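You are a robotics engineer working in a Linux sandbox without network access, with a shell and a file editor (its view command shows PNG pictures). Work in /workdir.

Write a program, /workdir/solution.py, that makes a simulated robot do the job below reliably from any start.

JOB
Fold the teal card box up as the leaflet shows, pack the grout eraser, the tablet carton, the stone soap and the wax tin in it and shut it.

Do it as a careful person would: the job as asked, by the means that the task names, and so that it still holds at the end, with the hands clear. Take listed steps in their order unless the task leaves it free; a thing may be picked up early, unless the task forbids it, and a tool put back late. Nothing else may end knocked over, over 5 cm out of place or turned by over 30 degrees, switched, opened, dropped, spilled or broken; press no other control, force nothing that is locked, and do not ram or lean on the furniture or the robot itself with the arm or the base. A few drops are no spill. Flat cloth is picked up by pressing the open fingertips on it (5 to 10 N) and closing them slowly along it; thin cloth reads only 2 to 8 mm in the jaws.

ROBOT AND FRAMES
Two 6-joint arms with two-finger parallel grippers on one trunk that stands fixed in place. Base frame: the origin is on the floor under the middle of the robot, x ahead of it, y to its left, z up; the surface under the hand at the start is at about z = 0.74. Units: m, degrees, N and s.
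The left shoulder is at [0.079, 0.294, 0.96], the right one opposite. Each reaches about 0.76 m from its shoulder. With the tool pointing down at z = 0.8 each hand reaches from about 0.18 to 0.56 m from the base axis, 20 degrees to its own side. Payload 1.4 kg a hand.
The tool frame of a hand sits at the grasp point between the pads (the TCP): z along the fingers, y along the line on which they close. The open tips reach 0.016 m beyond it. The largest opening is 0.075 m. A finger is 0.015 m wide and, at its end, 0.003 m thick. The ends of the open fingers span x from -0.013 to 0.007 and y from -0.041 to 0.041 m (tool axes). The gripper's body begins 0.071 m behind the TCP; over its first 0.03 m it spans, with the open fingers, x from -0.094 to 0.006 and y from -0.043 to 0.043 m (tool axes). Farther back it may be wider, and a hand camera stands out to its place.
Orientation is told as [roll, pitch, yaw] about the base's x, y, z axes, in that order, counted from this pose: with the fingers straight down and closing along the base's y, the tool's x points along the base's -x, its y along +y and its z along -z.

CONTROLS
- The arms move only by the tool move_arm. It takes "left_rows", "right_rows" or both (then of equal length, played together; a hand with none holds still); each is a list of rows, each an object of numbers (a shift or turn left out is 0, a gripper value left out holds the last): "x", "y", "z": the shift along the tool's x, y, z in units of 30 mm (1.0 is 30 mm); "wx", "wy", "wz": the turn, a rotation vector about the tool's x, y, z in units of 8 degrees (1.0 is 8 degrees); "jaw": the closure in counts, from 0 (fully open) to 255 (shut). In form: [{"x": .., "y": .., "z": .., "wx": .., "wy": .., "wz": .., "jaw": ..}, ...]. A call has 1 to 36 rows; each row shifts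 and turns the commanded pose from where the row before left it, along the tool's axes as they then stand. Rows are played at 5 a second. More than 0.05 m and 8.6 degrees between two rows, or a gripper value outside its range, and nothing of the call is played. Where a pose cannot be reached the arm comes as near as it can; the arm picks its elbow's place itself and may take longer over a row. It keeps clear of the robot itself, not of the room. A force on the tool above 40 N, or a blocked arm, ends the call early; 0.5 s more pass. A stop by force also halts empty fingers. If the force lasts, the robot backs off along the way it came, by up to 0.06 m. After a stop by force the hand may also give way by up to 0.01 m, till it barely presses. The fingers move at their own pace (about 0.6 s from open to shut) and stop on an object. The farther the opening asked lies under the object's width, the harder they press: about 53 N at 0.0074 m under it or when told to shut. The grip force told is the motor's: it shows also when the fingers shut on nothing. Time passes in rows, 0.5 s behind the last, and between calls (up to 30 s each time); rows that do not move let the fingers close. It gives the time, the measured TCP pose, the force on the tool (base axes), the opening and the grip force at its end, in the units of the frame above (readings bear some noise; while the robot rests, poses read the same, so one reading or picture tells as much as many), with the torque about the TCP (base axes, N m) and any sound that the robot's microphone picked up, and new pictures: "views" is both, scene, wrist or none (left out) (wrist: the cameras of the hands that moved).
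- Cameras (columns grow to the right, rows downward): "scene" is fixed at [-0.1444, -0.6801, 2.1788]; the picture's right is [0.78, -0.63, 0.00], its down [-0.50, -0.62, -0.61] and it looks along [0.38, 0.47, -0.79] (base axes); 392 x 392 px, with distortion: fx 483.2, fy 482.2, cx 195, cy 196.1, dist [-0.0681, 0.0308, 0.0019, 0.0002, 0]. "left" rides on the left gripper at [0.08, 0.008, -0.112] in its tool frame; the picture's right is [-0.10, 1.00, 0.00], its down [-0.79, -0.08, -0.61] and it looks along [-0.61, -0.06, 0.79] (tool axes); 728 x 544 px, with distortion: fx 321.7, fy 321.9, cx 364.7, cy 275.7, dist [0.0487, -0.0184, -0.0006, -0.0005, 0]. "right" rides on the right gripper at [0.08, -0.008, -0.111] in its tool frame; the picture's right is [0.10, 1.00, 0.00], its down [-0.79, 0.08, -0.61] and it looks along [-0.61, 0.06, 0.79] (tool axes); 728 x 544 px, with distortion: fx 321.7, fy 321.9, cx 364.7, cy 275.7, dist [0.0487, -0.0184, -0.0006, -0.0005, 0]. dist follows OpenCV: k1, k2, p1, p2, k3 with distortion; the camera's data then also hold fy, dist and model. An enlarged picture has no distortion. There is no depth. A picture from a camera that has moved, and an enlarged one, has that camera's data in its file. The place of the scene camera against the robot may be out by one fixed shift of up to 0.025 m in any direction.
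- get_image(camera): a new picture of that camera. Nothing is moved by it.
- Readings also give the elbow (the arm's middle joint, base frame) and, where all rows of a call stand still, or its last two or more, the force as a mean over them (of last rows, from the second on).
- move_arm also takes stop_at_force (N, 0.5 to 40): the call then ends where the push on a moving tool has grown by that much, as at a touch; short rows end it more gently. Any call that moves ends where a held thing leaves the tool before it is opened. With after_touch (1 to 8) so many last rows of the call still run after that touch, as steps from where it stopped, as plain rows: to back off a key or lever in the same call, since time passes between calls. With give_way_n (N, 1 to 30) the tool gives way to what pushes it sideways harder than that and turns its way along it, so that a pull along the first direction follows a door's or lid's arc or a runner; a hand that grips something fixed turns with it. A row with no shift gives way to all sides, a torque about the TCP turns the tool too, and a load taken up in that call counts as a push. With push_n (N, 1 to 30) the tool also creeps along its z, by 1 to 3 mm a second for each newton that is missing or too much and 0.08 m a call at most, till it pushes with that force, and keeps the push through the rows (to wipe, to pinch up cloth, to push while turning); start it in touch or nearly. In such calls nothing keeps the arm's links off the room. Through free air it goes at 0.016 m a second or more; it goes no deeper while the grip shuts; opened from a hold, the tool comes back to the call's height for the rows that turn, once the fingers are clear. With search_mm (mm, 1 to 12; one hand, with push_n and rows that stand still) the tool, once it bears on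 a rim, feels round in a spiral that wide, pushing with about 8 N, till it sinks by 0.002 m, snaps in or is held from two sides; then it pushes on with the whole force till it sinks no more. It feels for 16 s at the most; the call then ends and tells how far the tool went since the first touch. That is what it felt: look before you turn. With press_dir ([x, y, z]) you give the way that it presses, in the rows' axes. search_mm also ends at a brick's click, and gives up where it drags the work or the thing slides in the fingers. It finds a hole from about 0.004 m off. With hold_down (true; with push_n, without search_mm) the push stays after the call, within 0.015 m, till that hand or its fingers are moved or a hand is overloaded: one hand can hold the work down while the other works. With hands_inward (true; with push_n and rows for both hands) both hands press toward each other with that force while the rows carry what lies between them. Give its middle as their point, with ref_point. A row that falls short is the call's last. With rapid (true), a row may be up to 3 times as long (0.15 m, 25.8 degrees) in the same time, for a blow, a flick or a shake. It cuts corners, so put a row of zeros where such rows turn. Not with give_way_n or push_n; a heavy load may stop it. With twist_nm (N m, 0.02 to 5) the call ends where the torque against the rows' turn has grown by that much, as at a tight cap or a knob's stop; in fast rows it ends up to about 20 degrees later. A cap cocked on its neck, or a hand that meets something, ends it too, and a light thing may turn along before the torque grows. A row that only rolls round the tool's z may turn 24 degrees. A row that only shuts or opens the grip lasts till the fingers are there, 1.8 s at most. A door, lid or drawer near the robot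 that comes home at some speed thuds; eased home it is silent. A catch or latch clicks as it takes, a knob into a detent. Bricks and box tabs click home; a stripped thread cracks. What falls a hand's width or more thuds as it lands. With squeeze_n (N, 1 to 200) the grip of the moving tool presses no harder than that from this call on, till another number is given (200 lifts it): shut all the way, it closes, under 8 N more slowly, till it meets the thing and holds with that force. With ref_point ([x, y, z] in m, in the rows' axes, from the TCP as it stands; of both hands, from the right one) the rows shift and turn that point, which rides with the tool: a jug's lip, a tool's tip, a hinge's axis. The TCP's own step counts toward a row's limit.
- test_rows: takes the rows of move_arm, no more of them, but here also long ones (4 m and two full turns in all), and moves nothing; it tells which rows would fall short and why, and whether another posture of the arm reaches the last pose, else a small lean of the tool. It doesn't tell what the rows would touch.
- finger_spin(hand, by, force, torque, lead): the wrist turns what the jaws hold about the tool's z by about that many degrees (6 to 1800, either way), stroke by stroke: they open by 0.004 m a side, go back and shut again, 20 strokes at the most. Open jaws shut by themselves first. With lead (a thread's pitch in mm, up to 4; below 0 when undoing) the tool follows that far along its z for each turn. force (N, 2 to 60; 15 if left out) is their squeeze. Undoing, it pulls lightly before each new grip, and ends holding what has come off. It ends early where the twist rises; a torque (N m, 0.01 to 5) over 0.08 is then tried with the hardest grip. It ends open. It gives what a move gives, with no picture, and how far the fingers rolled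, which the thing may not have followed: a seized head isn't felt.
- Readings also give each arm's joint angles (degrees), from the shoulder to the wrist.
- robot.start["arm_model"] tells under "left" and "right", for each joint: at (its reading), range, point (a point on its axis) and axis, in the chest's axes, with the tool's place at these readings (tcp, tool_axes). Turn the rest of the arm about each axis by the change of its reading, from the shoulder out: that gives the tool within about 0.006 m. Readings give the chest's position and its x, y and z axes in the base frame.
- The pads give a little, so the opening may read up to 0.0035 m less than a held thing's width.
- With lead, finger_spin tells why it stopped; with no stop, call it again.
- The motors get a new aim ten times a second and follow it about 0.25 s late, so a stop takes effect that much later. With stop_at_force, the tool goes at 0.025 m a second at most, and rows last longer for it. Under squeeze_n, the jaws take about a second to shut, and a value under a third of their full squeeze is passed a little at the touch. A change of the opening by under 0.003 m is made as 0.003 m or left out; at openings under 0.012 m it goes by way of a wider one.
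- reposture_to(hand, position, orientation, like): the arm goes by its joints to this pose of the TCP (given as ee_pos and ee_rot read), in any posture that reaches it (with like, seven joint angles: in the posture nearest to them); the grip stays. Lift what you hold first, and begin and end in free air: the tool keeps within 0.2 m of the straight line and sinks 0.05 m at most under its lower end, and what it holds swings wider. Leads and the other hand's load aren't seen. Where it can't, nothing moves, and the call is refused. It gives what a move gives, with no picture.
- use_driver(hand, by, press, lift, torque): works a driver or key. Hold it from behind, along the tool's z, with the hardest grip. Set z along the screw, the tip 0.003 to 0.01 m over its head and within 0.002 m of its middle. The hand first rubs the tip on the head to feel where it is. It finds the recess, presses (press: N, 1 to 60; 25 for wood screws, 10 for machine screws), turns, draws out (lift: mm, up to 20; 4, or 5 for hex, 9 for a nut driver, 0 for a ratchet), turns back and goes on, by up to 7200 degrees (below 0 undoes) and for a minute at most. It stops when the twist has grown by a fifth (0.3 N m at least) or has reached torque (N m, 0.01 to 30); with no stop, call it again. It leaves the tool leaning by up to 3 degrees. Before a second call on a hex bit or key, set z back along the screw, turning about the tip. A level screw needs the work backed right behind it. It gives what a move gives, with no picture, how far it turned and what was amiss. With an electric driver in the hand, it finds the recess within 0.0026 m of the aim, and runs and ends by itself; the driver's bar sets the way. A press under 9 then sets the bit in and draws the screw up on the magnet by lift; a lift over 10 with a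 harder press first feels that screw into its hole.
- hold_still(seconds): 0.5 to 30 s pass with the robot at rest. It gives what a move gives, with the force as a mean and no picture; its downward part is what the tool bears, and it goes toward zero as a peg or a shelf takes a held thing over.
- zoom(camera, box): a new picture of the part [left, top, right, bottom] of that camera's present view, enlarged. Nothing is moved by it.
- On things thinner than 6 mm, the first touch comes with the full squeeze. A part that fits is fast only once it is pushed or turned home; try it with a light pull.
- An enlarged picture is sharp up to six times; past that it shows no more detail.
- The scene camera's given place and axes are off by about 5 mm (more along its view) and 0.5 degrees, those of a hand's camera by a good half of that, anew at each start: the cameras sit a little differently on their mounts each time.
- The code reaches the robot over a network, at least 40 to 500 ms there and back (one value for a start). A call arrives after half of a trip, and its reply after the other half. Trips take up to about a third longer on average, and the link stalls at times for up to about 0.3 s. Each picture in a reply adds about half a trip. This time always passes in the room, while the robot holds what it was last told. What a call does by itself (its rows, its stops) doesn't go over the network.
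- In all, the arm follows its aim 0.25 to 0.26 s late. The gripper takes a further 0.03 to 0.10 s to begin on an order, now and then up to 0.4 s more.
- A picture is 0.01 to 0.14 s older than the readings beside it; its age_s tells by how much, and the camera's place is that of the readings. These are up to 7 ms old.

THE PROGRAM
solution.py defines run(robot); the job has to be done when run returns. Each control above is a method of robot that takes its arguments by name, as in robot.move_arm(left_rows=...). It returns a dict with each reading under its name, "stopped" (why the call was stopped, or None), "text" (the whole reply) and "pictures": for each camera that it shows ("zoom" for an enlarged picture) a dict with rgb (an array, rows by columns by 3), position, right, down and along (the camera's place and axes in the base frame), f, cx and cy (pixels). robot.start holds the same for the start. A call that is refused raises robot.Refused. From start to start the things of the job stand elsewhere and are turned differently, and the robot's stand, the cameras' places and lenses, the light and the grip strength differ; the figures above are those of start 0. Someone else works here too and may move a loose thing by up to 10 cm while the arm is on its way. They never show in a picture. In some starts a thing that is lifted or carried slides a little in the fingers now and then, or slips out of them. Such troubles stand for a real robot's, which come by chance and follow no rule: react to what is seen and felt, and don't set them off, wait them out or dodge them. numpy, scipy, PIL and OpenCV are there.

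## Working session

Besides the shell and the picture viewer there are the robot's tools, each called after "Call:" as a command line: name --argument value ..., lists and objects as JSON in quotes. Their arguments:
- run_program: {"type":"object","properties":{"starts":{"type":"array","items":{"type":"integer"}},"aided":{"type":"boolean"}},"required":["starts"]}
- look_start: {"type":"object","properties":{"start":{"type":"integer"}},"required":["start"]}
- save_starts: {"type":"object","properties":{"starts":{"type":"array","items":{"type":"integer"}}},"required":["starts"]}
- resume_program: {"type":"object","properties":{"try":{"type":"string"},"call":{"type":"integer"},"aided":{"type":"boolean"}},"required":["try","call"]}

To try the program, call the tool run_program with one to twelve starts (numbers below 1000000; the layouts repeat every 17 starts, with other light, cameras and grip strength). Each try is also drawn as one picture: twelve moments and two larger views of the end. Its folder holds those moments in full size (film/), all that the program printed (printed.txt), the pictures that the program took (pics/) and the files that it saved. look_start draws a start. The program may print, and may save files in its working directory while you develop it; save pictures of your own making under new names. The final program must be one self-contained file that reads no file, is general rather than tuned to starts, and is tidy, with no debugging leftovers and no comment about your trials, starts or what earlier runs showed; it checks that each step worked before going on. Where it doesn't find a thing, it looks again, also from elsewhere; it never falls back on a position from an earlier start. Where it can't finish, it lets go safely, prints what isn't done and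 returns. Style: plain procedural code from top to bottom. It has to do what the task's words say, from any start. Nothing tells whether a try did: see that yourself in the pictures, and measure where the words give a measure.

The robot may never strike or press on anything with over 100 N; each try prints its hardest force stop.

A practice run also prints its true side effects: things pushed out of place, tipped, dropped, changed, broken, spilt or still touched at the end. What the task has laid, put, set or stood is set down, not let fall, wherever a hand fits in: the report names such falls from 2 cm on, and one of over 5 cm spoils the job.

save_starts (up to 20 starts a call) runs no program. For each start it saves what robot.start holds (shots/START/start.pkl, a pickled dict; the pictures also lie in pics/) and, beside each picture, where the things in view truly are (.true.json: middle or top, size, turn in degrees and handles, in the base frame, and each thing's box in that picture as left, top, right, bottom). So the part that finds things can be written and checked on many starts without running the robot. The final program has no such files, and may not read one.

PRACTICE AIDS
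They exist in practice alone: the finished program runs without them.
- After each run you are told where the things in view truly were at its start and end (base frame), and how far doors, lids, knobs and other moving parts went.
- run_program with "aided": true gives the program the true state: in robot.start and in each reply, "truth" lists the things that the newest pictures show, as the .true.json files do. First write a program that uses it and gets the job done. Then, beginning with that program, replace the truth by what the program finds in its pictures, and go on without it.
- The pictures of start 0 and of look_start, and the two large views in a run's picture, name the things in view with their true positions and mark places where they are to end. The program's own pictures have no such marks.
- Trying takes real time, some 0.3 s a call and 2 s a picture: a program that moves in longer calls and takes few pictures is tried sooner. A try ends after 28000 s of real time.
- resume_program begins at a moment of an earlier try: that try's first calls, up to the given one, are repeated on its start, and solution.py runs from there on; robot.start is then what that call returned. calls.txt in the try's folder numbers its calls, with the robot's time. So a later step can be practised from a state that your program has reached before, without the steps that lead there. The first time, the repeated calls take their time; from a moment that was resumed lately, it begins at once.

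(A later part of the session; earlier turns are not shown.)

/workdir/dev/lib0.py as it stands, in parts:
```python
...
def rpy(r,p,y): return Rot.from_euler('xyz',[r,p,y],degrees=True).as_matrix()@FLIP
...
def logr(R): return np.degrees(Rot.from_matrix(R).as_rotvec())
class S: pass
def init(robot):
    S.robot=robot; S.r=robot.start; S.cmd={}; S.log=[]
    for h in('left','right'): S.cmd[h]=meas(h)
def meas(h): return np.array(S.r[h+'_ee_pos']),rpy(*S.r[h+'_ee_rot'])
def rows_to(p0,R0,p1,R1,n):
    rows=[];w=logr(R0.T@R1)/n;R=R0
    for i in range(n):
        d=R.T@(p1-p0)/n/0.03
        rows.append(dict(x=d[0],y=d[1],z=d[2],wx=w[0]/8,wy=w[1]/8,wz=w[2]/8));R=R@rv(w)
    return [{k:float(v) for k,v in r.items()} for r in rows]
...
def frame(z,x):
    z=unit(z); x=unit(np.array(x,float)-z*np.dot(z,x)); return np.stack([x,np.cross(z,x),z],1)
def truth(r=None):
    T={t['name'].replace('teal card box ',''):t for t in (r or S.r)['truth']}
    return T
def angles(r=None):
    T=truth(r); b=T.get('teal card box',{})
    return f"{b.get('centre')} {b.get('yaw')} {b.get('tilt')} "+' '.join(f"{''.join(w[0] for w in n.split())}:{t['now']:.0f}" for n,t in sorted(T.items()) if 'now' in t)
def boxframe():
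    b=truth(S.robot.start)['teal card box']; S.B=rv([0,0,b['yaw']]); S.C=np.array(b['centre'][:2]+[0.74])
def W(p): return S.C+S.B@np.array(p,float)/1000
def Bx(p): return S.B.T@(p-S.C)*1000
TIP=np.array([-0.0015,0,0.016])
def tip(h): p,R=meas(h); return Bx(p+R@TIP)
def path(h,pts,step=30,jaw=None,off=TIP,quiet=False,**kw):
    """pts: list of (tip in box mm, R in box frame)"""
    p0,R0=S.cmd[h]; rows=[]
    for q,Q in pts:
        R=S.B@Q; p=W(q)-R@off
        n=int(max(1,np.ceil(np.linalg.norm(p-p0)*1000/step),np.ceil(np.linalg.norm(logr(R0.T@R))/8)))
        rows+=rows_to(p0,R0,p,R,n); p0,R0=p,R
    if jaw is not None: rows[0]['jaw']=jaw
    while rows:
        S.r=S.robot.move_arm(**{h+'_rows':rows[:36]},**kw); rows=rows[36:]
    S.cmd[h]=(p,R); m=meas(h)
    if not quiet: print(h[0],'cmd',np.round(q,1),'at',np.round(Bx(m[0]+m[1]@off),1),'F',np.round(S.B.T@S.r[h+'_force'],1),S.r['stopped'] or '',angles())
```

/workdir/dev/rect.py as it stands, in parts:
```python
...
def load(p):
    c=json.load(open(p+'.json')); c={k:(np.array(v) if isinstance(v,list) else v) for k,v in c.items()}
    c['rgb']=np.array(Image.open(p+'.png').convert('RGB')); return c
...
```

View /workdir/runs/006_start6/film.png

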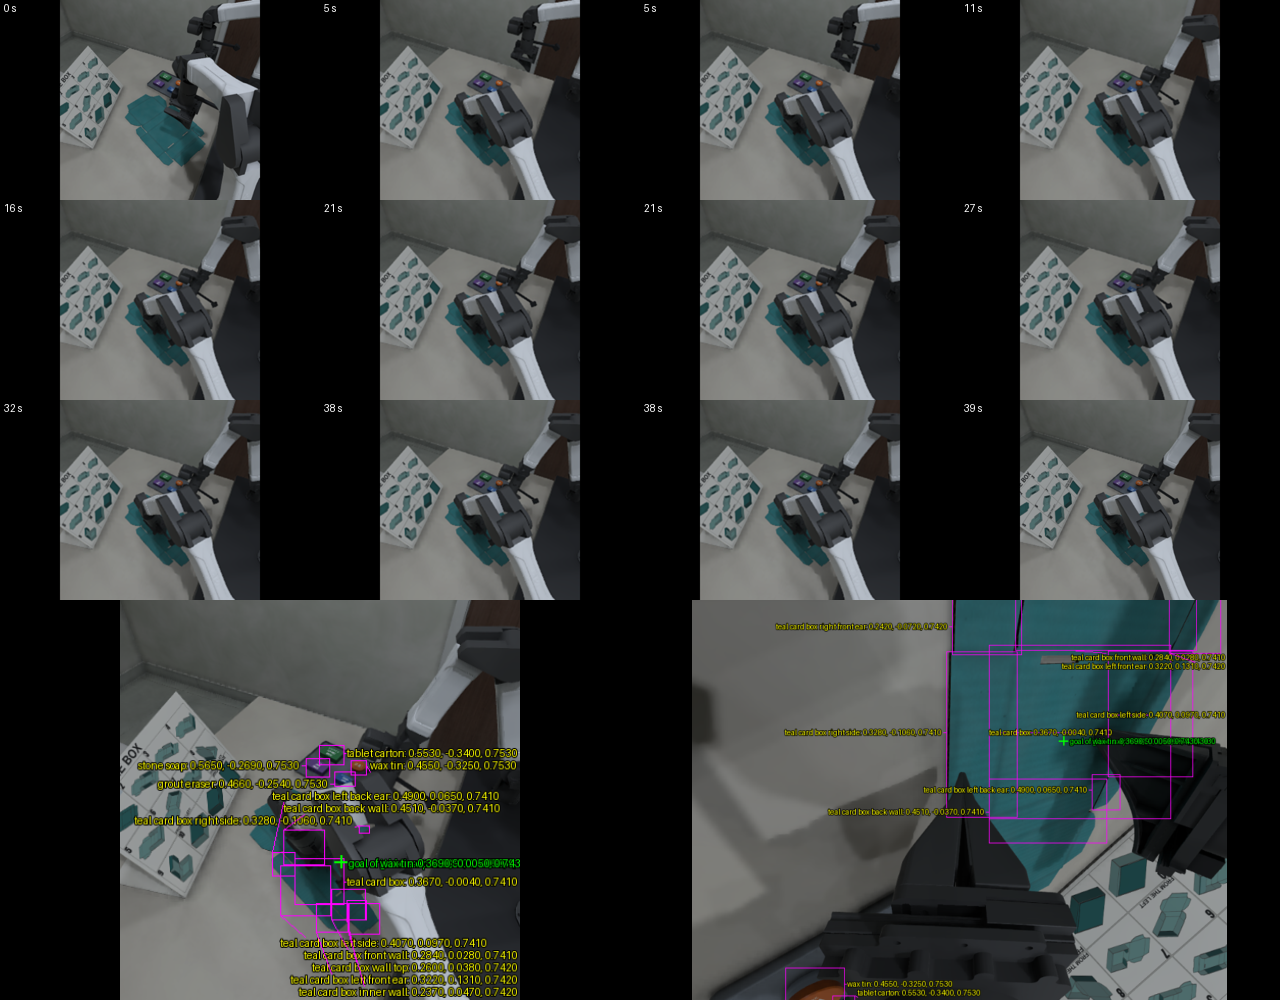

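```bash
cd /workdir && cat >> dev/lib0.py <<'E'
_print=print
def print(*a,**k):
    with open('log.txt','a') as f: _print(*a,file=f)
class Wrap:
    def __init__(s,robot,n=0): s._r=robot; s.n=n; s.start=robot.start; s.Refused=robot.Refused; s.t0=time.time()
    def __getattr__(s,name):
        f=getattr(s._r,name)
        def g(**kw):
            s.n+=1; return f(**kw)
        return g
def ckpt(name):
    print('CKPT',name,S.robot.n,'t',S.r['t'],'real',round(time.time()-S.robot.t0))
    pickle.dump({k:v for k,v in vars(S).items() if k not in('robot','log') and not k.startswith('__')}|{'n':S.robot.n},open(f'ck_{name}.pkl','wb'))
def restore(robot,f):
    d=pickle.load(open(f,'rb')); S.robot=Wrap(robot,d.pop('n')); S.log=[]
    for k,v in d.items(): setattr(S,k,v)
def look(h): S.r2=S.robot.get_image(camera=h); return S.r2
E
cat > dev/e4.py <<'E'
def run(robot):
    init(Wrap(robot)); boxframe()
    QL=frame([0.35,0,-1],[0,-1,0]); QR=frame([-0.6,0,-1],[0,-1,0])
    path('left',[([-30,0,60],QL),([-30,0,5],QL),([-30,0,-18],QL)],jaw=255)
    path('right',[([142,0,60],QR),([142,0,5],QR),([142,0,0],QR)],jaw=255)
    ckpt('a')
    for x in [130,124,118]: path('right',[([x,0,-1.5],QR)],step=5)
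    look('right')
    for x,z in [(118,2),(118,6),(118,11),(116,17),(112,22),(104,26),(96,28),(90,30),(83,30),(76,30),(70,28),(64,25)]:
        path('right',[([x,0,z],QR)],step=5)
    look('right')
    path('right',[([130,0,30],QR)],step=15)
    S.r=S.robot.hold_still(seconds=2); print(angles())
    ckpt('b')
E
cat dev/lib0.py dev/e4.py > solution.py; cat > dev/last.sh <<'E'
R=$(ls -d /workdir/runs/* | tail -1); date; echo $R; cat $R/log.txt | cut -c1-${1:-220}
E
```

```text
(no output)
```

Call:
run_program --starts '[6]' --aided true

```text
start 6: the program ran to its end; ended at 29 s after 21 calls; force stops 0; side effects: box is still touched; picture: runs/007_start6/film.png
truly, at the start (base frame, m): teal card box middle [0.367, -0.004, 0.741], turned -111.0 degrees; grout eraser middle [0.466, -0.254, 0.753], turned -9.0 degrees; teal card box inside top [0.369, -0.005, 0.743], turned -111.0 degrees; tablet carton middle [0.553, -0.34, 0.753], turned -9.0 degrees; stone soap middle [0.565, -0.269, 0.753], turned -9.0 degrees; wax tin middle [0.455, -0.325, 0.753], turned -99.0 degrees; teal card box wall top middle [0.26, 0.038, 0.741], turned to -0.0 degrees (shut 90.0, open 0.0); teal card box front wall middle [0.284, 0.028, 0.741], turned to -0.0 degrees (shut 90.0, open 0.0); teal card box inner wall middle [0.237, 0.047, 0.741], turned to 0.0 degrees (shut 90.0, open 0.0); teal card box right front ear middle [0.242, -0.072, 0.741], turned to -0.0 degrees (shut 90.0, open 0.0); teal card box left front ear middle [0.322, 0.131, 0.741], turned to -0.0 degrees (shut 90.0, open 0.0); teal card box right side middle [0.328, -0.106, 0.741], turned to 0.0 degrees (shut 90.0, open 0.0); teal card box left side middle [0.407, 0.097, 0.741],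 turned to 0.0 degrees (shut 90.0, open 0.0); teal card box back wall middle [0.451, -0.037, 0.741], turned to -0.0 degrees (shut 90.0, open 0.0); grey goods tray middle [0.51, -0.297, 0.746], turned -99.0 degrees; teal card box right back ear middle [0.41, -0.138, 0.741], turned to 0.0 degrees (shut 90.0, open 0.0)
truly, at the end (base frame, m): teal card box middle [0.367, -0.004, 0.741], turned -111.0 degrees; grout eraser middle [0.466, -0.254, 0.753], turned -9.0 degrees; teal card box inside top [0.369, -0.005, 0.743], turned -111.0 degrees; tablet carton middle [0.553, -0.34, 0.753], turned -9.0 degrees; stone soap middle [0.565, -0.269, 0.753], turned -9.0 degrees; wax tin middle [0.455, -0.325, 0.753], turned -99.0 degrees; teal card box right side middle [0.328, -0.106, 0.741], turned to 0.0 degrees (shut 90.0, open 0.0); teal card box left side middle [0.407, 0.097, 0.742], turned to 0.1 degrees (shut 90.0, open 0.0); teal card box back wall middle [0.451, -0.037, 0.741], turned to 0.0 degrees (shut 90.0, open 0.0); teal card box front wall middle [0.284, 0.028, 0.741], turned to 0.0 degrees (shut 90.0, open 0.0); teal card box right back ear middle [0.41, -0.138, 0.742], turned to 0.0 degrees (shut 90.0, open 0.0); teal card box right front ear middle [0.242, -0.072, 0.742], turned to -0.0 degrees (shut 90.0, open 0.0); teal card box left back ear middle [0.49, 0.065, 0.742], turned to 0.1 degrees (shut 90.0, open 0.0); teal card box wall top middle [0.26, 0.038, 0.742], turned to -0.0 degrees (shut 90.0, open 0.0); teal card box left front ear middle [0.322, 0.131, 0.742], turned to -0.0 degrees (shut 90.0, open 0.0); teal card box inner wall middle [0.237, 0.047, 0.742], turned to -0.0 degrees (shut 90.0, open 0.0)
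truly, parts that move: teal card box wall top turns from 90 (shut) to 0 (open) degrees: -0 at the start, -0 to -0 on the way, -0 at the end; teal card box front wall turns from 90 (shut) to 0 (open) degrees: -0 at the start, -0 to -0 on the way, 0 at the end; teal card box inner wall turns from 90 (shut) to 0 (open) degrees: 0 at the start, 0 to 0 on the way, -0 at the end; teal card box right front ear turns from 90 (shut) to 0 (open) degrees: -0 at the start, -0 to -0 on the way, -0 at the end; teal card box left front ear turns from 90 (shut) to 0 (open) degrees: -0 at the start, -0 to -0 on the way, -0 at the end; teal card box right side turns from 90 (shut) to 0 (open) degrees: 0 at the start, 0 to 0 on the way, 0 at the end; teal card box left side turns from 90 (shut) to 0 (open) degrees: 0 at the start, 0 to 0.1 on the way, 0.1 at the end; teal card box back wall turns from 90 (shut) to 0 (open) degrees: -0 at the start, -0 to -0 on the way, 0 at the end
```

```bash
cd /workdir && sh dev/last.sh
```

```text
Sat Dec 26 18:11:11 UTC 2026
/workdir/runs/007_start6
l cmd [-30   0 -18] at [-27.2   4.5   4.4] F [-1.5 -2.6  9.2]  [0.367, -0.004, 0.741] -111.0 0 bw:0 fw:0 iw:-0 lbe:0 lfe:0 ls:0 rbe:0 rfe:-0 rs:0 wt:-0
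r cmd [142   0   0] at [141.3   5.2   2.7] F [-0.1  0.1  1.3]  [0.367, -0.004, 0.741] -111.0 0 bw:0 fw:0 iw:-0 lbe:0 lfe:0 ls:0 rbe:0 rfe:-0 rs:0 wt:-0
CKPT a 2 t 5.5 real 13
r cmd [130.    0.   -1.5] at [136.5   4.3   2.8] F [ 3.8 -0.9  2.8]  [0.367, -0.004, 0.741] -111.0 0 bw:0 fw:0 iw:-0 lbe:0 lfe:0 ls:0 rbe:0 rfe:-0 rs:0 wt:-0
r cmd [124.    0.   -1.5] at [128.3   1.3   2.8] F [ 5.5 -1.6  8.1]  [0.367, -0.004, 0.741] -111.0 0 bw:0 fw:0 iw:-0 lbe:0 lfe:0 ls:0 rbe:0 rfe:-0 rs:0 wt:-0
r cmd [118.    0.   -1.5] at [126.7   0.8   2.9] F [7.2 0.1 7.8]  [0.367, -0.004, 0.741] -111.0 0 bw:0 fw:0 iw:-0 lbe:0 lfe:0 ls:0 rbe:0 rfe:0 rs:0 wt:-0
r cmd [118   0   2] at [126.6   0.9   3.2] F [ 6.5 -0.2  5.1]  [0.367, -0.004, 0.741] -111.0 0 bw:0 fw:0 iw:-0 lbe:0 lfe:0 ls:0 rbe:0 rfe:0 rs:0 wt:-0
r cmd [118   0   6] at [126.6   1.    3.8] F [5.1 0.6 3.5]  [0.367, -0.004, 0.741] -111.0 0 bw:0 fw:0 iw:-0 lbe:0 lfe:0 ls:0 rbe:0 rfe:0 rs:0 wt:-0
r cmd [118   0  11] at [126.7  -3.2   4. ] F [ 0.8  0.5 -2. ]  [0.367, -0.004, 0.741] -111.0 0 bw:0 fw:0 iw:-0 lbe:0 lfe:0 ls:0 rbe:0 rfe:0 rs:0 wt:-0
r cmd [116   0  17] at [120.5  -1.2  11.8] F [ 0.1  0.6 -1.4]  [0.367, -0.004, 0.741] -111.0 0 bw:0 fw:0 iw:-0 lbe:0 lfe:0 ls:0 rbe:0 rfe:0 rs:0 wt:-0
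r cmd [112   0  22] at [116.   -1.1  17.1] F [ 0.3  0.9 -0.5]  [0.367, -0.004, 0.741] -111.0 0 bw:0 fw:0 iw:-0 lbe:0 lfe:0 ls:0 rbe:0 rfe:0 rs:0 wt:-0
r cmd [104   0  26] at [107.9  -2.6  21.1] F [ 0.1  0.6 -0.7]  [0.367, -0.004, 0.741] -111.0 0 bw:0 fw:0 iw:-0 lbe:0 lfe:-0 ls:0 rbe:0 rfe:0 rs:0 wt:-0
r cmd [96  0 28] at [98.1 -1.5 25.3] F [ 0.7 -0.1 -1. ]  [0.367, -0.004, 0.741] -111.0 0 bw:0 fw:0 iw:-0 lbe:0 lfe:-0 ls:0 rbe:0 rfe:0 rs:0 wt:-0
r cmd [90  0 30] at [91.7 -0.6 28. ] F [1.2 0.8 0.2]  [0.367, -0.004, 0.741] -111.0 0 bw:0 fw:0 iw:-0 lbe:0 lfe:-0 ls:0 rbe:0 rfe:0 rs:0 wt:-0
r cmd [83  0 30] at [83.9  0.2 31.1] F [ 1.8 -0.3  1.1]  [0.367, -0.004, 0.741] -111.0 0 bw:0 fw:0 iw:-0 lbe:0 lfe:-0 ls:0 rbe:0 rfe:0 rs:0 wt:-0
r cmd [76  0 30] at [76.7  0.5 31.7] F [ 2.3 -1.6  1.4]  [0.367, -0.004, 0.741] -111.0 0 bw:0 fw:0 iw:-0 lbe:0 lfe:-0 ls:0 rbe:0 rfe:0 rs:0 wt:-0
r cmd [70  0 28] at [71.4 -0.7 29.3] F [ 1.7 -0.3  1. ]  [0.367, -0.004, 0.741] -111.0 0 bw:0 fw:0 iw:-0 lbe:0 lfe:-0 ls:0 rbe:0 rfe:0 rs:0 wt:-0
r cmd [64  0 25] at [66.5 -1.8 26.6] F [ 0.8 -0.7  0. ]  [0.367, -0.004, 0.741] -111.0 0 bw:0 fw:0 iw:-0 lbe:0 lfe:-0 ls:0 rbe:0 rfe:0 rs:0 wt:-0
r cmd [130   0  30] at [127.7   0.5  27.6] F [-0.4  0.5 -0.3]  [0.367, -0.004, 0.741] -111.0 0 bw:0 fw:0 iw:-0 lbe:0 lfe:-0 ls:0 rbe:0 rfe:0 rs:0 wt:-0
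[0.367, -0.004, 0.741] -111.0 0 bw:0 fw:0 iw:-0 lbe:0 lfe:-0 ls:0 rbe:0 rfe:-0 rs:0 wt:-0
CKPT b 21 t 28.9 real 81
```

```bash
cd /workdir && python3 - <<'E'
s=open('dev/lib0.py').read()
s=s.replace("S.cmd[h]=(p,R); m=meas(h)\n    if not quiet","S.cmd[h]=(p,R); m=meas(h); S.log.append((h,S.cmd[h],{k:v for k,v in S.r.items() if k not in('pictures','text')})); pickle.dump(S.log,open('moves.pkl','wb'))\n    if not quiet")
s=s.replace('''for n,t in sorted(T.items()) if 'now' in t)''','''for n,t in sorted(T.items()) if 'now' in t and abs(t['now'])>0.5)''')
open('dev/lib0.py','w').write(s)
E
cat > dev/e5.py <<'E'
def rs(): return truth()['right side']['now']
def run(robot):
    restore(robot,'/workdir/runs/007_start6/ck_a.pkl')
    for name,Q,jaw,off in [('shut12',frame([-0.2,0,-1],[0,-1,0]),255,TIP),('open25',frame([-0.45,0,-1],[0,-1,0]),190,TIP+[0,-0.0105,0])]:
        print(name,Q[:,1])
        path('right',[([142,0,15],Q),([142,0,0],Q)],jaw=jaw,off=off,step=10)
        path('right',[([120,0,-1],Q)],step=5,off=off)
        for x,z in [(108,-1),(108,6),(108,12),(108,18),(108,24)]:
            path('right',[([x,0,z],Q)],step=4,off=off)
        if rs()>5: break
    look('right')
    for x,z in [(104,26),(90,30),(76,30),(64,25)]:
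        path('right',[([x,0,z],Q)],step=5,off=off)
    look('right')
    path('right',[([130,0,30],Q)],step=15,off=off)
    S.r=S.robot.hold_still(seconds=2); print(angles())
    ckpt('b')
E
cat dev/lib0.py dev/e5.py > solution.py
```

```text
(no output)
```

Call:
resume_program --try "runs/007_start6" --call 2 --aided true

```text
start 6: the program ran to its end; ended at 37 s after 22 calls; force stops 1, the hardest at 40 N; side effects: box is still touched; picture: runs/008_start6/film.png
truly, at the start (base frame, m): teal card box middle [0.367, -0.004, 0.741], turned -111.0 degrees; grout eraser middle [0.466, -0.254, 0.753], turned -9.0 degrees; teal card box inside top [0.369, -0.005, 0.743], turned -111.0 degrees; tablet carton middle [0.553, -0.34, 0.753], turned -9.0 degrees; stone soap middle [0.565, -0.269, 0.753], turned -9.0 degrees; wax tin middle [0.455, -0.325, 0.753], turned -99.0 degrees; teal card box wall top middle [0.26, 0.038, 0.741], turned to -0.0 degrees (shut 90.0, open 0.0); teal card box front wall middle [0.284, 0.028, 0.741], turned to -0.0 degrees (shut 90.0, open 0.0); teal card box inner wall middle [0.237, 0.047, 0.741], turned to 0.0 degrees (shut 90.0, open 0.0); teal card box right front ear middle [0.242, -0.072, 0.741], turned to -0.0 degrees (shut 90.0, open 0.0); teal card box left front ear middle [0.322, 0.131, 0.741], turned to -0.0 degrees (shut 90.0, open 0.0); teal card box right side middle [0.328, -0.106, 0.741], turned to 0.0 degrees (shut 90.0, open 0.0); teal card box left side middle [0.407, 0.097, 0.741], turned to 0.0 degrees (shut 90.0, open 0.0); teal card box back wall middle [0.451, -0.037, 0.741], turned to -0.0 degrees (shut 90.0, open 0.0); grey goods tray middle [0.51, -0.297, 0.746], turned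 -99.0 degrees; teal card box right back ear middle [0.41, -0.138, 0.741], turned to 0.0 degrees (shut 90.0, open 0.0)
truly, at the end (base frame, m): teal card box middle [0.367, -0.004, 0.741], turned -111.0 degrees; grout eraser middle [0.466, -0.254, 0.753], turned -9.0 degrees; teal card box inside top [0.369, -0.005, 0.743], turned -111.0 degrees; tablet carton middle [0.553, -0.34, 0.753], turned -9.0 degrees; stone soap middle [0.565, -0.269, 0.753], turned -9.0 degrees; wax tin middle [0.455, -0.325, 0.753], turned -99.0 degrees; teal card box right side middle [0.327, -0.106, 0.742], turned to 1.0 degrees (shut 90.0, open 0.0); teal card box left side middle [0.407, 0.097, 0.742], turned to 0.1 degrees (shut 90.0, open 0.0); teal card box back wall middle [0.451, -0.037, 0.741], turned to 0.0 degrees (shut 90.0, open 0.0); teal card box front wall middle [0.284, 0.029, 0.741], turned to 0.0 degrees (shut 90.0, open 0.0); teal card box right back ear middle [0.41, -0.138, 0.742], turned to 0.1 degrees (shut 90.0, open 0.0); teal card box right front ear middle [0.242, -0.072, 0.742], turned to -0.0 degrees (shut 90.0, open 0.0); teal card box left back ear middle [0.49, 0.065, 0.742], turned to 0.1 degrees (shut 90.0, open 0.0); teal card box wall top middle [0.26, 0.038, 0.742], turned to -0.0 degrees (shut 90.0, open 0.0); teal card box left front ear middle [0.322, 0.131, 0.742], turned to -0.0 degrees (shut 90.0, open 0.0); teal card box inner wall middle [0.237, 0.047, 0.742], turned to -0.0 degrees (shut 90.0, open 0.0)
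truly, parts that move: teal card box wall top turns from 90 (shut) to 0 (open) degrees: -0 at the start, -0 to -0 on the way, -0 at the end; teal card box front wall turns from 90 (shut) to 0 (open) degrees: -0 at the start, -0 to -0 on the way, 0 at the end; teal card box inner wall turns from 90 (shut) to 0 (open) degrees: 0 at the start, 0 to 0 on the way, -0 at the end; teal card box right front ear turns from 90 (shut) to 0 (open) degrees: -0 at the start, -0 to -0 on the way, -0 at the end; teal card box left front ear turns from 90 (shut) to 0 (open) degrees: -0 at the start, -0 to -0 on the way, -0 at the end; teal card box right side turns from 90 (shut) to 0 (open) degrees: 0 at the start, 0 to 1 on the way, 1 at the end; teal card box left side turns from 90 (shut) to 0 (open) degrees: 0 at the start, 0 to 0.1 on the way, 0.1 at the end; teal card box back wall turns from 90 (shut) to 0 (open) degrees: -0 at the start, -0 to -0 on the way, 0 at the end
```

```bash
cd /workdir && sh dev/last.sh
```

```text
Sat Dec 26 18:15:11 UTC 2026
/workdir/runs/008_start6
shut12 [-0.9806  0.      0.1961]
r cmd [142   0   0] at [142.5  -0.7   2. ] F [ 2.5 -1.   1.1]  [0.367, -0.004, 0.741] -111.0 0 
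r cmd [120   0  -1] at [135.9  -1.2   1.2] F [ 4.3 -0.5  5.1]  [0.367, -0.004, 0.741] -111.0 0 
r cmd [108   0  -1] at [131.2  -1.4   1.1] F [ 5.9 -0.1  5.6]  [0.367, -0.004, 0.741] -111.0 0 
r cmd [108   0   6] at [124.5  -1.6   2. ] F [ 4.2  0.1 -0.4]  [0.367, -0.004, 0.741] -111.0 0 
r cmd [108   0  12] at [124.5  -1.6   2.8] F [ 3.   0.6 -2. ]  [0.367, -0.004, 0.741] -111.0 0 
r cmd [108   0  18] at [116.4  -2.2  11. ] F [-0.7 -0.4 -1.5]  [0.367, -0.004, 0.741] -111.0 0 rs:1
r cmd [108   0  24] at [112.7  -0.4  17.4] F [ 0.7  0.6 -0.8]  [0.367, -0.004, 0.741] -111.0 0 rs:1
open25 [-0.9119  0.      0.4104]
r cmd [142   0   0] at [140.3   3.4   2.5] F [ 0.6 -0.5  1.5]  [0.367, -0.004, 0.741] -111.0 0 rs:1
r cmd [120   0  -1] at [137.1   1.8   2.2] F [ 8.7 -0.1 10.8]  [0.367, -0.004, 0.741] -111.0 0 rs:1
r cmd [108   0  -1] at [133.    2.    2.4] F [-0.3  0.4  0.7] stopped in row 4 (right hand): the force on the tool passed its limit at 40 N (the readings are from after the stop); the commanded pose is now the measured o
r cmd [108   0   6] at [134.4  -0.    4.4] F [-0.5 -0.4 -1.9]  [0.367, -0.004, 0.741] -111.0 0 rs:1
r cmd [108   0  12] at [135.   -0.6   9.7] F [ 0.2  0.4 -0.7]  [0.367, -0.004, 0.741] -111.0 0 rs:1
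r cmd [108   0  18] at [134.2  -0.1  15.4] F [-0.4  0.7 -1.6]  [0.367, -0.004, 0.741] -111.0 0 rs:1
r cmd [108   0  24] at [133.9  -1.1  21.4] F [-0.3  0.2 -1.7]  [0.367, -0.004, 0.741] -111.0 0 rs:1
r cmd [104   0  26] at [129.9  -0.8  23.5] F [ 0.7  0.3 -1.7]  [0.367, -0.004, 0.741] -111.0 0 rs:1
r cmd [90  0 30] at [112.6   2.1  32.2] F [ 1.9 -0.7  0.5]  [0.367, -0.004, 0.741] -111.0 0 rs:1
r cmd [76  0 30] at [98.5  2.4 31.8] F [ 2.2 -1.1  1.1]  [0.367, -0.004, 0.741] -111.0 0 rs:1
r cmd [64  0 25] at [88.5  0.7 25.8] F [ 1.1 -1.1  1.4]  [0.367, -0.004, 0.741] -111.0 0 rs:1
r cmd [130   0  30] at [149.7   1.5  31.9] F [-1.4  0.4 -1.1]  [0.367, -0.004, 0.741] -111.0 0 rs:1
[0.367, -0.004, 0.741] -111.0 0 rs:1
CKPT b 24 t 36.9 real 91
```

```bash
cd /workdir && cat > dev/kin.py <<'E'
class Arm:
    def __init__(s,start,h):
        m=start['arm_model'][h]; k=[0,1,3,4,5,6]; c=np.array(start['chest position']); A=np.array(start['chest axes']).T
        s.q0=np.radians(m['at'])[k]; s.lim=np.radians(m['range'])[k]
        s.pt=np.array(m['point'])[k]@A.T+c; s.ax=np.array(m['axis'])[k]@A.T; s.ax/=np.linalg.norm(s.ax,axis=1)[:,None]
        s.p0=A@m['tcp']+c; s.R0=Rot.from_matrix(A@np.array(m['tool_axes']).T).as_matrix()
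        s.Kx=[np.array([[0,-a[2],a[1]],[a[2],0,-a[0]],[-a[1],a[0],0]]) for a in s.ax]
    def fk(s,q,full=False):
        R=np.eye(3);t=np.zeros(3);P=[];A=[]
        for i in range(6):
            P.append(R@s.pt[i]+t);A.append(R@s.ax[i]);d=q[i]-s.q0[i];K=s.Kx[i]
            Q=np.eye(3)+np.sin(d)*K+(1-np.cos(d))*K@K
            t=t+R@(s.pt[i]-Q@s.pt[i]);R=R@Q
        p=R@s.p0+t
        if full: return p,R@s.R0,np.array(P),np.array(A)
        return p,R@s.R0
    def jac(s,q,off=np.zeros(3)):
        p,R,P,A=s.fk(q,True); return np.vstack([np.cross(A,p+R@off-P).T,A.T])
    def ik(s,p,R,q,n=30,clip=True):
        q=np.array(q)
        for _ in range(n):
            p1,R1,P,A=s.fk(q,True); e=np.r_[p-p1,0.2*Rot.from_matrix(R@R1.T).as_rotvec()]
            if np.abs(e).max()<2e-5: break
            J=np.vstack([np.cross(A,p1-P).T,0.2*A.T]); d=np.linalg.solve(J.T@J+1e-5*np.eye(6),J.T@e)
            q=q+d*min(1,0.4/np.abs(d).max())
            if clip: q=np.clip(q,s.lim[:,0],s.lim[:,1])
        return q,np.linalg.norm(e)
def joints(r,h): return np.radians(r[h+'_joint angles'])[[0,1,3,4,5,6]]
E
cat > dev/idk.py <<'E'
exec(open('dev/lib0.py').read()); exec(open('dev/kin.py').read()); print=_print
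st=pickle.load(open('shots/6/start.pkl','rb')); L=pickle.load(open('runs/008_start6/moves.pkl','rb'))
a=Arm(st,'right'); np.set_printoptions(precision=2)
D=[];T=[]
for h,(p,R),r in L[:10]:
    q=joints(r,h); pm,Rm=a.fk(q); qm,_=a.ik(np.array(r[h+'_ee_pos']),rpy(*r[h+'_ee_rot']),q); qc,e=a.ik(p,R,q)
    tau=a.jac(q).T@np.r_[r[h+'_force'],r[h+'_moment']]
    print((pm-r[h+'_ee_pos'])*1000,np.degrees(qm-qc),tau); D.append(qm-qc);T.append(tau)
D=np.array(D);T=np.array(T)
for i in range(6): print(i,np.polyfit(D[:,i],T[:,i],1),np.corrcoef(D[:,i],T[:,i])[0,1])
print(np.degrees(q))
print(L[9][2]['stopped'])
E
python3 dev/idk.py
```

```text
[-0.05 -0.71  0.05] [-0.05 -0.62  0.41 -0.02 -0.18 -0.23] [-0.22  0.23  0.93  0.61  0.08 -0.09]
[-0.28 -0.   -0.04] [-0.89 -0.97  0.4   2.99  1.56 -1.11] [-0.64 -0.78  0.66  0.81  0.22 -0.15]
[-0.45 -0.09  0.05] [-1.11 -1.14  0.49  4.3   2.58 -1.34] [-1.01 -0.67  1.06  1.14  0.48 -0.25]
[0.02 0.01 0.24] [-0.52 -0.01  0.67  1.87  2.16 -0.9 ] [-0.75  0.68  1.31  0.67  0.51 -0.22]
[-0.11 -0.06  0.25] [-0.56  0.93  0.79  0.88  2.08 -0.93] [-0.66  0.93  1.07  0.4   0.5  -0.17]
[0.43 0.02 0.24] [-0.19  1.06  0.15  0.61  0.86 -0.62] [ 0.25  0.43  0.17 -0.04  0.02 -0.  ]
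[-0.15 -0.38  0.29] [-0.1   1.06  0.07 -0.12  0.7  -0.4 ] [-0.28  0.25  0.18  0.02  0.25 -0.06]
[-0.34  0.09 -0.23] [ 0.25 -0.53 -0.37  0.32  0.81  0.36] [ 0.   -0.24  0.12  0.15 -0.03 -0.  ]
[-0.31 -0.08 -0.13] [-1.41 -1.84  0.5   3.59  1.99 -1.02] [-1.57 -1.83  0.78  1.09  0.36 -0.21]
[-0.28  0.12  0.12] [-1.71 -2.29  0.47  5.47  3.17 -1.46] [-0.08 -0.26 -0.29 -0.09 -0.02  0.05]
0 [26.07 -0.21] 0.5380511122027073
1 [29.12  0.1 ] 0.7415493155495677
2 [56.82  0.24] 0.6308560071240571
3 [4.68 0.32] 0.353927356815279
4 [5.02 0.1 ] 0.40794167887428456
5 [ 4.24 -0.05] 0.38616534125547725
[ 21.   26.7 131.9   7.8  75.8  44.8]
stopped in row 4 (right hand): the force on the tool passed its limit at 40 N (the readings are from after the stop); the commanded pose is now the measured one
```

```bash
cd /workdir && cat dev/kin.py >> dev/lib0.py && cat >> dev/lib0.py <<'E'
KQ=np.array([75,75,80,15,11,10.])
def arms(start): S.arm={h:Arm(start,h) for h in('left','right')}
def path(h,pts,step=30,jaw=None,off=TIP,quiet=False,still=0,**kw):
    p0,R0=S.cmd[h]; rows=[]; a=S.arm[h]; qq=joints(S.r,h)
    for q,Q,*F in pts:
        R=S.B@Q; p=W(q)-R@off
        qq,e=a.ik(p,R,qq)
        if e>1e-3: print('UNREACH',q,e)
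        if F:
            p,R=a.fk(qq+a.jac(qq,off)[:3].T@(S.B@np.array(F[0],float))/KQ)
        n=int(max(1,np.ceil(np.linalg.norm(p-p0)*1000/step),np.ceil(np.linalg.norm(logr(R0.T@R))/8)))
        rows+=rows_to(p0,R0,p,R,n); p0,R0=p,R
    if jaw is not None: rows[0]['jaw']=jaw
    rows+=[{'x':0.}]*still
    S.cmd[h]=(p,R)
    while rows:
        S.r=S.robot.move_arm(**{h+'_rows':rows[:36]},**kw); rows=rows[36:]
        if S.r['stopped']: S.cmd[h]=meas(h); break
    m=meas(h); S.log.append((h,S.cmd[h],{k:v for k,v in S.r.items() if k not in('pictures','text')})); pickle.dump(S.log,open('moves.pkl','wb'))
    if not quiet: print(h[0],'cmd',np.round(q,1),F,'at',np.round(Bx(m[0]+m[1]@off),1),'F',np.round(S.B.T@S.r[h+'_force'],1),S.r['stopped'] or '',angles())
E
cat > dev/e6.py <<'E'
def rs(): return truth()['right side']['now']
def run(robot):
    restore(robot,'/workdir/runs/007_start6/ck_a.pkl'); arms(pickle.load(open('/workdir/shots/6/start.pkl','rb')))
    path('left',[([-28,3,4],frame([0.35,0,-1],[0,-1,0]),[0,0,-15])],still=2)
    for name,Q,jaw,off in [('open25',frame([-0.45,0,-1],[0,-1,0]),190,TIP+[0,0.0105,0]),('shut12',frame([-0.2,0,-1],[0,-1,0]),255,TIP)]:
        print(name,Q[:,1])
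        if jaw<255: off=TIP+[0,-0.0105,0]
        path('right',[([135,0,15],Q),([135,0,1],Q,[0,0,-3])],jaw=jaw,off=off,step=10)
        path('right',[([127,0,1],Q,[-10,0,-1])],step=8,off=off,still=2)
        x0=tip('right')[0]+(Q@(off-TIP))[0]*1000
        for x,z in [(0,5),(0,9),(-1,13),(-3,18),(-6,23)]:
            path('right',[([x0+x,0,z],Q,[-10 if z<15 else -5,0,1])],step=4,off=off)
        if rs()>5: break
    look('right')
    for x,z in [(104,26),(90,30),(76,30),(64,25)]:
        path('right',[([x,0,z],Q)],step=5,off=off)
    look('right')
    path('right',[([130,0,30],Q)],step=15,off=off)
    S.r=S.robot.hold_still(seconds=2); print(angles())
    ckpt('b')
E
cat dev/lib0.py dev/e6.py > solution.py
```

```text
(no output)
```

Call:
resume_program --try "runs/007_start6" --call 2 --aided true

```text
start 6: the program crashed; ended at 50 s after 23 calls; force stops 0; side effects: box is still touched; picture: runs/009_start6/film.png
truly, at the start (base frame, m): teal card box middle [0.367, -0.004, 0.741], turned -111.0 degrees; grout eraser middle [0.466, -0.254, 0.753], turned -9.0 degrees; teal card box inside top [0.369, -0.005, 0.743], turned -111.0 degrees; tablet carton middle [0.553, -0.34, 0.753], turned -9.0 degrees; stone soap middle [0.565, -0.269, 0.753], turned -9.0 degrees; wax tin middle [0.455, -0.325, 0.753], turned -99.0 degrees; teal card box wall top middle [0.26, 0.038, 0.741], turned to -0.0 degrees (shut 90.0, open 0.0); teal card box front wall middle [0.284, 0.028, 0.741], turned to -0.0 degrees (shut 90.0, open 0.0); teal card box inner wall middle [0.237, 0.047, 0.741], turned to 0.0 degrees (shut 90.0, open 0.0); teal card box right front ear middle [0.242, -0.072, 0.741], turned to -0.0 degrees (shut 90.0, open 0.0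); teal card box left front ear middle [0.322, 0.131, 0.741], turned to -0.0 degrees (shut 90.0, open 0.0); teal card box right side middle [0.328, -0.106, 0.741], turned to 0.0 degrees (shut 90.0, open 0.0); teal card box left side middle [0.407, 0.097, 0.741], turned to 0.0 degrees (shut 90.0, open 0.0); teal card box back wall middle [0.451, -0.037, 0.741], turned to -0.0 degrees (shut 90.0, open 0.0); grey goods tray middle [0.51, -0.297, 0.746], turned -99.0 degrees; teal card box right back ear middle [0.41, -0.138, 0.741], turned to 0.0 degrees (shut 90.0, open 0.0)
truly, at the end (base frame, m): teal card box middle [0.367, -0.004, 0.741], turned -111.0 degrees; grout eraser middle [0.466, -0.254, 0.753], turned -9.0 degrees; teal card box inside top [0.369, -0.005, 0.743], turned -111.0 degrees; tablet carton middle [0.553, -0.34, 0.753], turned -9.0 degrees; stone soap middle [0.565, -0.269, 0.753], turned -9.0 degrees; wax tin middle [0.455, -0.325, 0.753], turned -99.0 degrees; teal card box right side middle [0.328, -0.106, 0.742], turned to 0.0 degrees (shut 90.0, open 0.0); teal card box left side middle [0.407, 0.097, 0.742], turned to 0.1 degrees (shut 90.0, open 0.0); teal card box back wall middle [0.451, -0.037, 0.741], turned to 0.0 degrees (shut 90.0, open 0.0); teal card box front wall middle [0.284, 0.028, 0.741], turned to 0.0 degrees (shut 90.0, open 0.0); teal card box right back ear middle [0.41, -0.138, 0.742], turned to 0.0 degrees (shut 90.0, open 0.0); teal card box right front ear middle [0.242, -0.072, 0.742], turned to -0.0 degrees (shut 90.0, open 0.0); teal card box left back ear middle [0.49, 0.065, 0.742], turned to 0.1 degrees (shut 90.0, open 0.0); teal card box wall top middle [0.26, 0.038, 0.742], turned to -0.0 degrees (shut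 90.0, open 0.0); teal card box left front ear middle [0.322, 0.131, 0.742], turned to -0.0 degrees (shut 90.0, open 0.0); teal card box inner wall middle [0.237, 0.047, 0.742], turned to -0.0 degrees (shut 90.0, open 0.0)
truly, parts that move: teal card box wall top turns from 90 (shut) to 0 (open) degrees: -0 at the start, -0 to -0 on the way, -0 at the end; teal card box front wall turns from 90 (shut) to 0 (open) degrees: -0 at the start, -0 to -0 on the way, 0 at the end; teal card box inner wall turns from 90 (shut) to 0 (open) degrees: 0 at the start, 0 to 0 on the way, -0 at the end; teal card box right front ear turns from 90 (shut) to 0 (open) degrees: -0 at the start, -0 to -0 on the way, -0 at the end; teal card box left front ear turns from 90 (shut) to 0 (open) degrees: -0 at the start, -0 to -0 on the way, -0 at the end; teal card box right side turns from 90 (shut) to 0 (open) degrees: 0 at the start, 0 to 0 on the way, 0 at the end; teal card box left side turns from 90 (shut) to 0 (open) degrees: 0 at the start, 0 to 0.1 on the way, 0.1 at the end; teal card box back wall turns from 90 (shut) to 0 (open) degrees: -0 at the start, -0 to -0 on the way, 0 at the end
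Traceback (most recent call last):
  File "solution.py", line 150, in run
    ckpt('b')
    ~~~~^^^^^
  File "solution.py", line 78, in ckpt
    pickle.dump({k:v for k,v in vars(S).items() if k not in('robot','log') and not k.startswith('__')}|{'n':S.robot.n},open(f'ck_{name}.pkl','wb'))
    ~~~~~~~~~~~^^^^^^^^^^^^^^^^^^^^^^^^^^^^^^^^^^^^^^^^^^^^^^^^^^^^^^^^^^^^^^^^^^^^^^^^^^^^^^^^^^^^^^^^^^^^^^^^^^^^^^^^^^^^^^^^^^^^^^^^^^^^^^^^^^^^
_pickle.PicklingError: Can't pickle <class '<run_path>.Arm'>: import of module '<run_path>' failed
```

```bash
cd /workdir && sh dev/last.sh
```

```text
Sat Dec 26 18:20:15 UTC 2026
/workdir/runs/009_start6
l cmd [-28   3   4] [[0, 0, -15]] at [-28.    3.9   3. ] F [-0.7 -1.8 14.9]  [0.367, -0.004, 0.741] -111.0 0 
open25 [-0.9119  0.      0.4104]
r cmd [135   0   1] [[0, 0, -3]] at [141.   -2.4   2. ] F [ 3.7 -0.4  7.3]  [0.367, -0.004, 0.741] -111.0 0 
r cmd [127   0   1] [[-10, 0, -1]] at [87.  12.6 24.2] F [ 1.4 -0.2  0.8]  [0.367, -0.004, 0.741] -111.0 0 
r cmd [87.8  0.   5. ] [[-10, 0, 1]] at [37.1 13.2 40.3] F [-0.2 -0.1  1.7]  [0.367, -0.004, 0.741] -111.0 0 
r cmd [87.8  0.   9. ] [[-10, 0, 1]] at [38.6 11.6 40. ] F [ 0.1 -0.3  0.7]  [0.367, -0.004, 0.741] -111.0 0 
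r cmd [86.8  0.  13. ] [[-10, 0, 1]] at [39.   9.9 40.1] F [ 0.3 -0.1 -1.6]  [0.367, -0.004, 0.741] -111.0 0 
r cmd [84.8  0.  18. ] [[-5, 0, 1]] at [56.5  5.6 32. ] F [-0.3 -0.1 -0.9]  [0.367, -0.004, 0.741] -111.0 0 
r cmd [81.8  0.  23. ] [[-5, 0, 1]] at [57.7  3.6 34.4] F [ 1.1 -0.1 -0.9]  [0.367, -0.004, 0.741] -111.0 0 
shut12 [-0.9806  0.      0.1961]
r cmd [135   0   1] [[0, 0, -3]] at [135.8  -0.9   1.5] F [ 0.2 -0.7  5. ]  [0.367, -0.004, 0.741] -111.0 0 
r cmd [127   0   1] [[-10, 0, -1]] at [78.2 12.5 22.1] F [ 1.1 -1.1  0.1]  [0.367, -0.004, 0.741] -111.0 0 
r cmd [78.2  0.   5. ] [[-10, 0, 1]] at [19.2 12.2 38.5] F [ 1.3 -1.7 -0.5]  [0.367, -0.004, 0.741] -111.0 0 
r cmd [78.2  0.   9. ] [[-10, 0, 1]] at [20.9 11.1 38.7] F [ 0.5 -0.4 -0.2]  [0.367, -0.004, 0.741] -111.0 0 
r cmd [77.2  0.  13. ] [[-10, 0, 1]] at [20.9  9.6 39.5] F [ 0.9  0.  -1.2]  [0.367, -0.004, 0.741] -111.0 0 
r cmd [75.2  0.  18. ] [[-5, 0, 1]] at [41.6  5.3 31.8] F [ 0.8 -1.3  0.8]  [0.367, -0.004, 0.741] -111.0 0 
r cmd [72.2  0.  23. ] [[-5, 0, 1]] at [44.2  2.2 32.7] F [ 0.8 -0.2 -1.3]  [0.367, -0.004, 0.741] -111.0 0 
r cmd [104   0  26] [] at [101.2  -2.7  23.5] F [-1.6  1.9 -1.4]  [0.367, -0.004, 0.741] -111.0 0 
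r cmd [90  0 30] [] at [90.8 -1.5 29.9] F [ 2.5 -1.5  0.6]  [0.367, -0.004, 0.741] -111.0 0 
r cmd [76  0 30] [] at [76.9 -1.8 31.7] F [ 1.6 -0.3  0.7]  [0.367, -0.004, 0.741] -111.0 0 
r cmd [64  0 25] [] at [65.4 -1.3 26.9] F [ 2.7 -1.4  1.7]  [0.367, -0.004, 0.741] -111.0 0 
r cmd [130   0  30] [] at [129.9  -2.3  27.4] F [-1.8  0.9 -1.1]  [0.367, -0.004, 0.741] -111.0 0 
[0.367, -0.004, 0.741] -111.0 0 
CKPT b 25 t 49.9 real 119
```

```bash
cd /workdir && sed -i "s/if k not in('robot','log') and/if k not in('robot','log','arm') and/" dev/lib0.py && cat > dev/e7.py <<'E'
def rs(): return truth()['right side']['now']
def run(robot):
    restore(robot,'/workdir/runs/007_start6/ck_a.pkl'); arms(pickle.load(open('/workdir/shots/6/start.pkl','rb')))
    path('left',[([-28,3,4],frame([0.35,0,-1],[0,-1,0]),[0,0,-15])])
    for name,Q,jaw,off in [('shut12',frame([-0.2,0,-1],[0,-1,0]),255,TIP),('open25',frame([-0.45,0,-1],[0,-1,0]),190,TIP+[0,-0.0105,0])]:
        print(name,Q[:,1])
        path('right',[([129,0,15],Q),([129,0,1],Q,[0,0,-4])],jaw=jaw,off=off,step=10)
        path('right',[([126,0,1],Q,[-9,0,-5])],step=10,off=off)
        x0=tip('right')[0]+(Q@(off-TIP))[0]*1000
        for x,z in [(0,1),(0,5),(0,9),(-1,13),(-3,18),(-6,23)]:
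            path('right',[([x0+x,0,z],Q,[-10 if z<10 else -5,0,0])],step=4,off=off)
            if rs()>25: break
        if rs()>5: break
    ckpt('b')
    look('right')
    for x,z in [(104,22),(88,25),(76,25),(64,22)]:
        path('right',[([x,0,z],Q)],step=8,off=off,still=2)
        path('right',[([x+30,0,z],Q)],step=15,off=off)
    look('right')
    S.r=S.robot.hold_still(seconds=2); print(angles())
    ckpt('c')
E
cat dev/lib0.py dev/e7.py > solution.py
```

```text
(no output)
```

Call:
resume_program --try "runs/007_start6" --call 2 --aided true

```text
start 6: the program ran to its end; ended at 50 s after 28 calls; force stops 0; side effects: box is still touched; picture: runs/010_start6/film.png
truly, at the start (base frame, m): teal card box middle [0.367, -0.004, 0.741], turned -111.0 degrees; grout eraser middle [0.466, -0.254, 0.753], turned -9.0 degrees; teal card box inside top [0.369, -0.005, 0.743], turned -111.0 degrees; tablet carton middle [0.553, -0.34, 0.753], turned -9.0 degrees; stone soap middle [0.565, -0.269, 0.753], turned -9.0 degrees; wax tin middle [0.455, -0.325, 0.753], turned -99.0 degrees; teal card box wall top middle [0.26, 0.038, 0.741], turned to -0.0 degrees (shut 90.0, open 0.0); teal card box front wall middle [0.284, 0.028, 0.741], turned to -0.0 degrees (shut 90.0, open 0.0); teal card box inner wall middle [0.237, 0.047, 0.741], turned to 0.0 degrees (shut 90.0, open 0.0); teal card box right front ear middle [0.242, -0.072, 0.741], turned to -0.0 degrees (shut 90.0, open 0.0); teal card box left front ear middle [0.322, 0.131, 0.741], turned to -0.0 degrees (shut 90.0, open 0.0); teal card box right side middle [0.328, -0.106, 0.741], turned to 0.0 degrees (shut 90.0, open 0.0); teal card box left side middle [0.407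, 0.097, 0.741], turned to 0.0 degrees (shut 90.0, open 0.0); teal card box back wall middle [0.451, -0.037, 0.741], turned to -0.0 degrees (shut 90.0, open 0.0); grey goods tray middle [0.51, -0.297, 0.746], turned -99.0 degrees; teal card box right back ear middle [0.41, -0.138, 0.741], turned to 0.0 degrees (shut 90.0, open 0.0)
truly, at the end (base frame, m): teal card box middle [0.368, -0.003, 0.741], turned -112.0 degrees; grout eraser middle [0.466, -0.254, 0.753], turned -9.0 degrees; teal card box inside top [0.369, -0.004, 0.743], turned -112.0 degrees; tablet carton middle [0.553, -0.34, 0.753], turned -9.0 degrees; stone soap middle [0.565, -0.269, 0.753], turned -9.0 degrees; wax tin middle [0.455, -0.325, 0.753], turned -99.0 degrees; teal card box right side middle [0.328, -0.105, 0.742], turned to 0.7 degrees (shut 90.0, open 0.0); teal card box left side middle [0.408, 0.099, 0.742], turned to 0.1 degrees (shut 90.0, open 0.0); teal card box back wall middle [0.451, -0.036, 0.741], turned to 0.1 degrees (shut 90.0, open 0.0); teal card box right back ear middle [0.41, -0.137, 0.742], turned to 0.0 degrees (shut 90.0, open 0.0); teal card box front wall middle [0.285, 0.03, 0.741], turned to 0.0 degrees (shut 90.0, open 0.0); teal card box right front ear middle [0.242, -0.071, 0.742], turned to -0.0 degrees (shut 90.0, open 0.0); teal card box left back ear middle [0.49, 0.066, 0.742], turned to 0.1 degrees (shut 90.0, open 0.0); teal card box wall top middle [0.261, 0.039, 0.742], turned to -0.0 degrees (shut 90.0, open 0.0); teal card box left front ear middle [0.322, 0.132, 0.742], turned to -0.0 degrees (shut 90.0, open 0.0); teal card box inner wall middle [0.237, 0.049, 0.742], turned to -0.0 degrees (shut 90.0, open 0.0)
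truly, parts that move: teal card box wall top turns from 90 (shut) to 0 (open) degrees: -0 at the start, -0 to -0 on the way, -0 at the end; teal card box front wall turns from 90 (shut) to 0 (open) degrees: -0 at the start, -0 to -0 on the way, 0 at the end; teal card box inner wall turns from 90 (shut) to 0 (open) degrees: 0 at the start, 0 to 0 on the way, -0 at the end; teal card box right front ear turns from 90 (shut) to 0 (open) degrees: -0 at the start, -0 to -0 on the way, -0 at the end; teal card box left front ear turns from 90 (shut) to 0 (open) degrees: -0 at the start, -0 to -0 on the way, -0 at the end; teal card box right side turns from 90 (shut) to 0 (open) degrees: 0 at the start, 0 to 3.9 on the way, 0.7 at the end; teal card box left side turns from 90 (shut) to 0 (open) degrees: 0 at the start, 0 to 0.1 on the way, 0.1 at the end; teal card box back wall turns from 90 (shut) to 0 (open) degrees: -0 at the start, -0 to 0.1 on the way, 0.1 at the end
```

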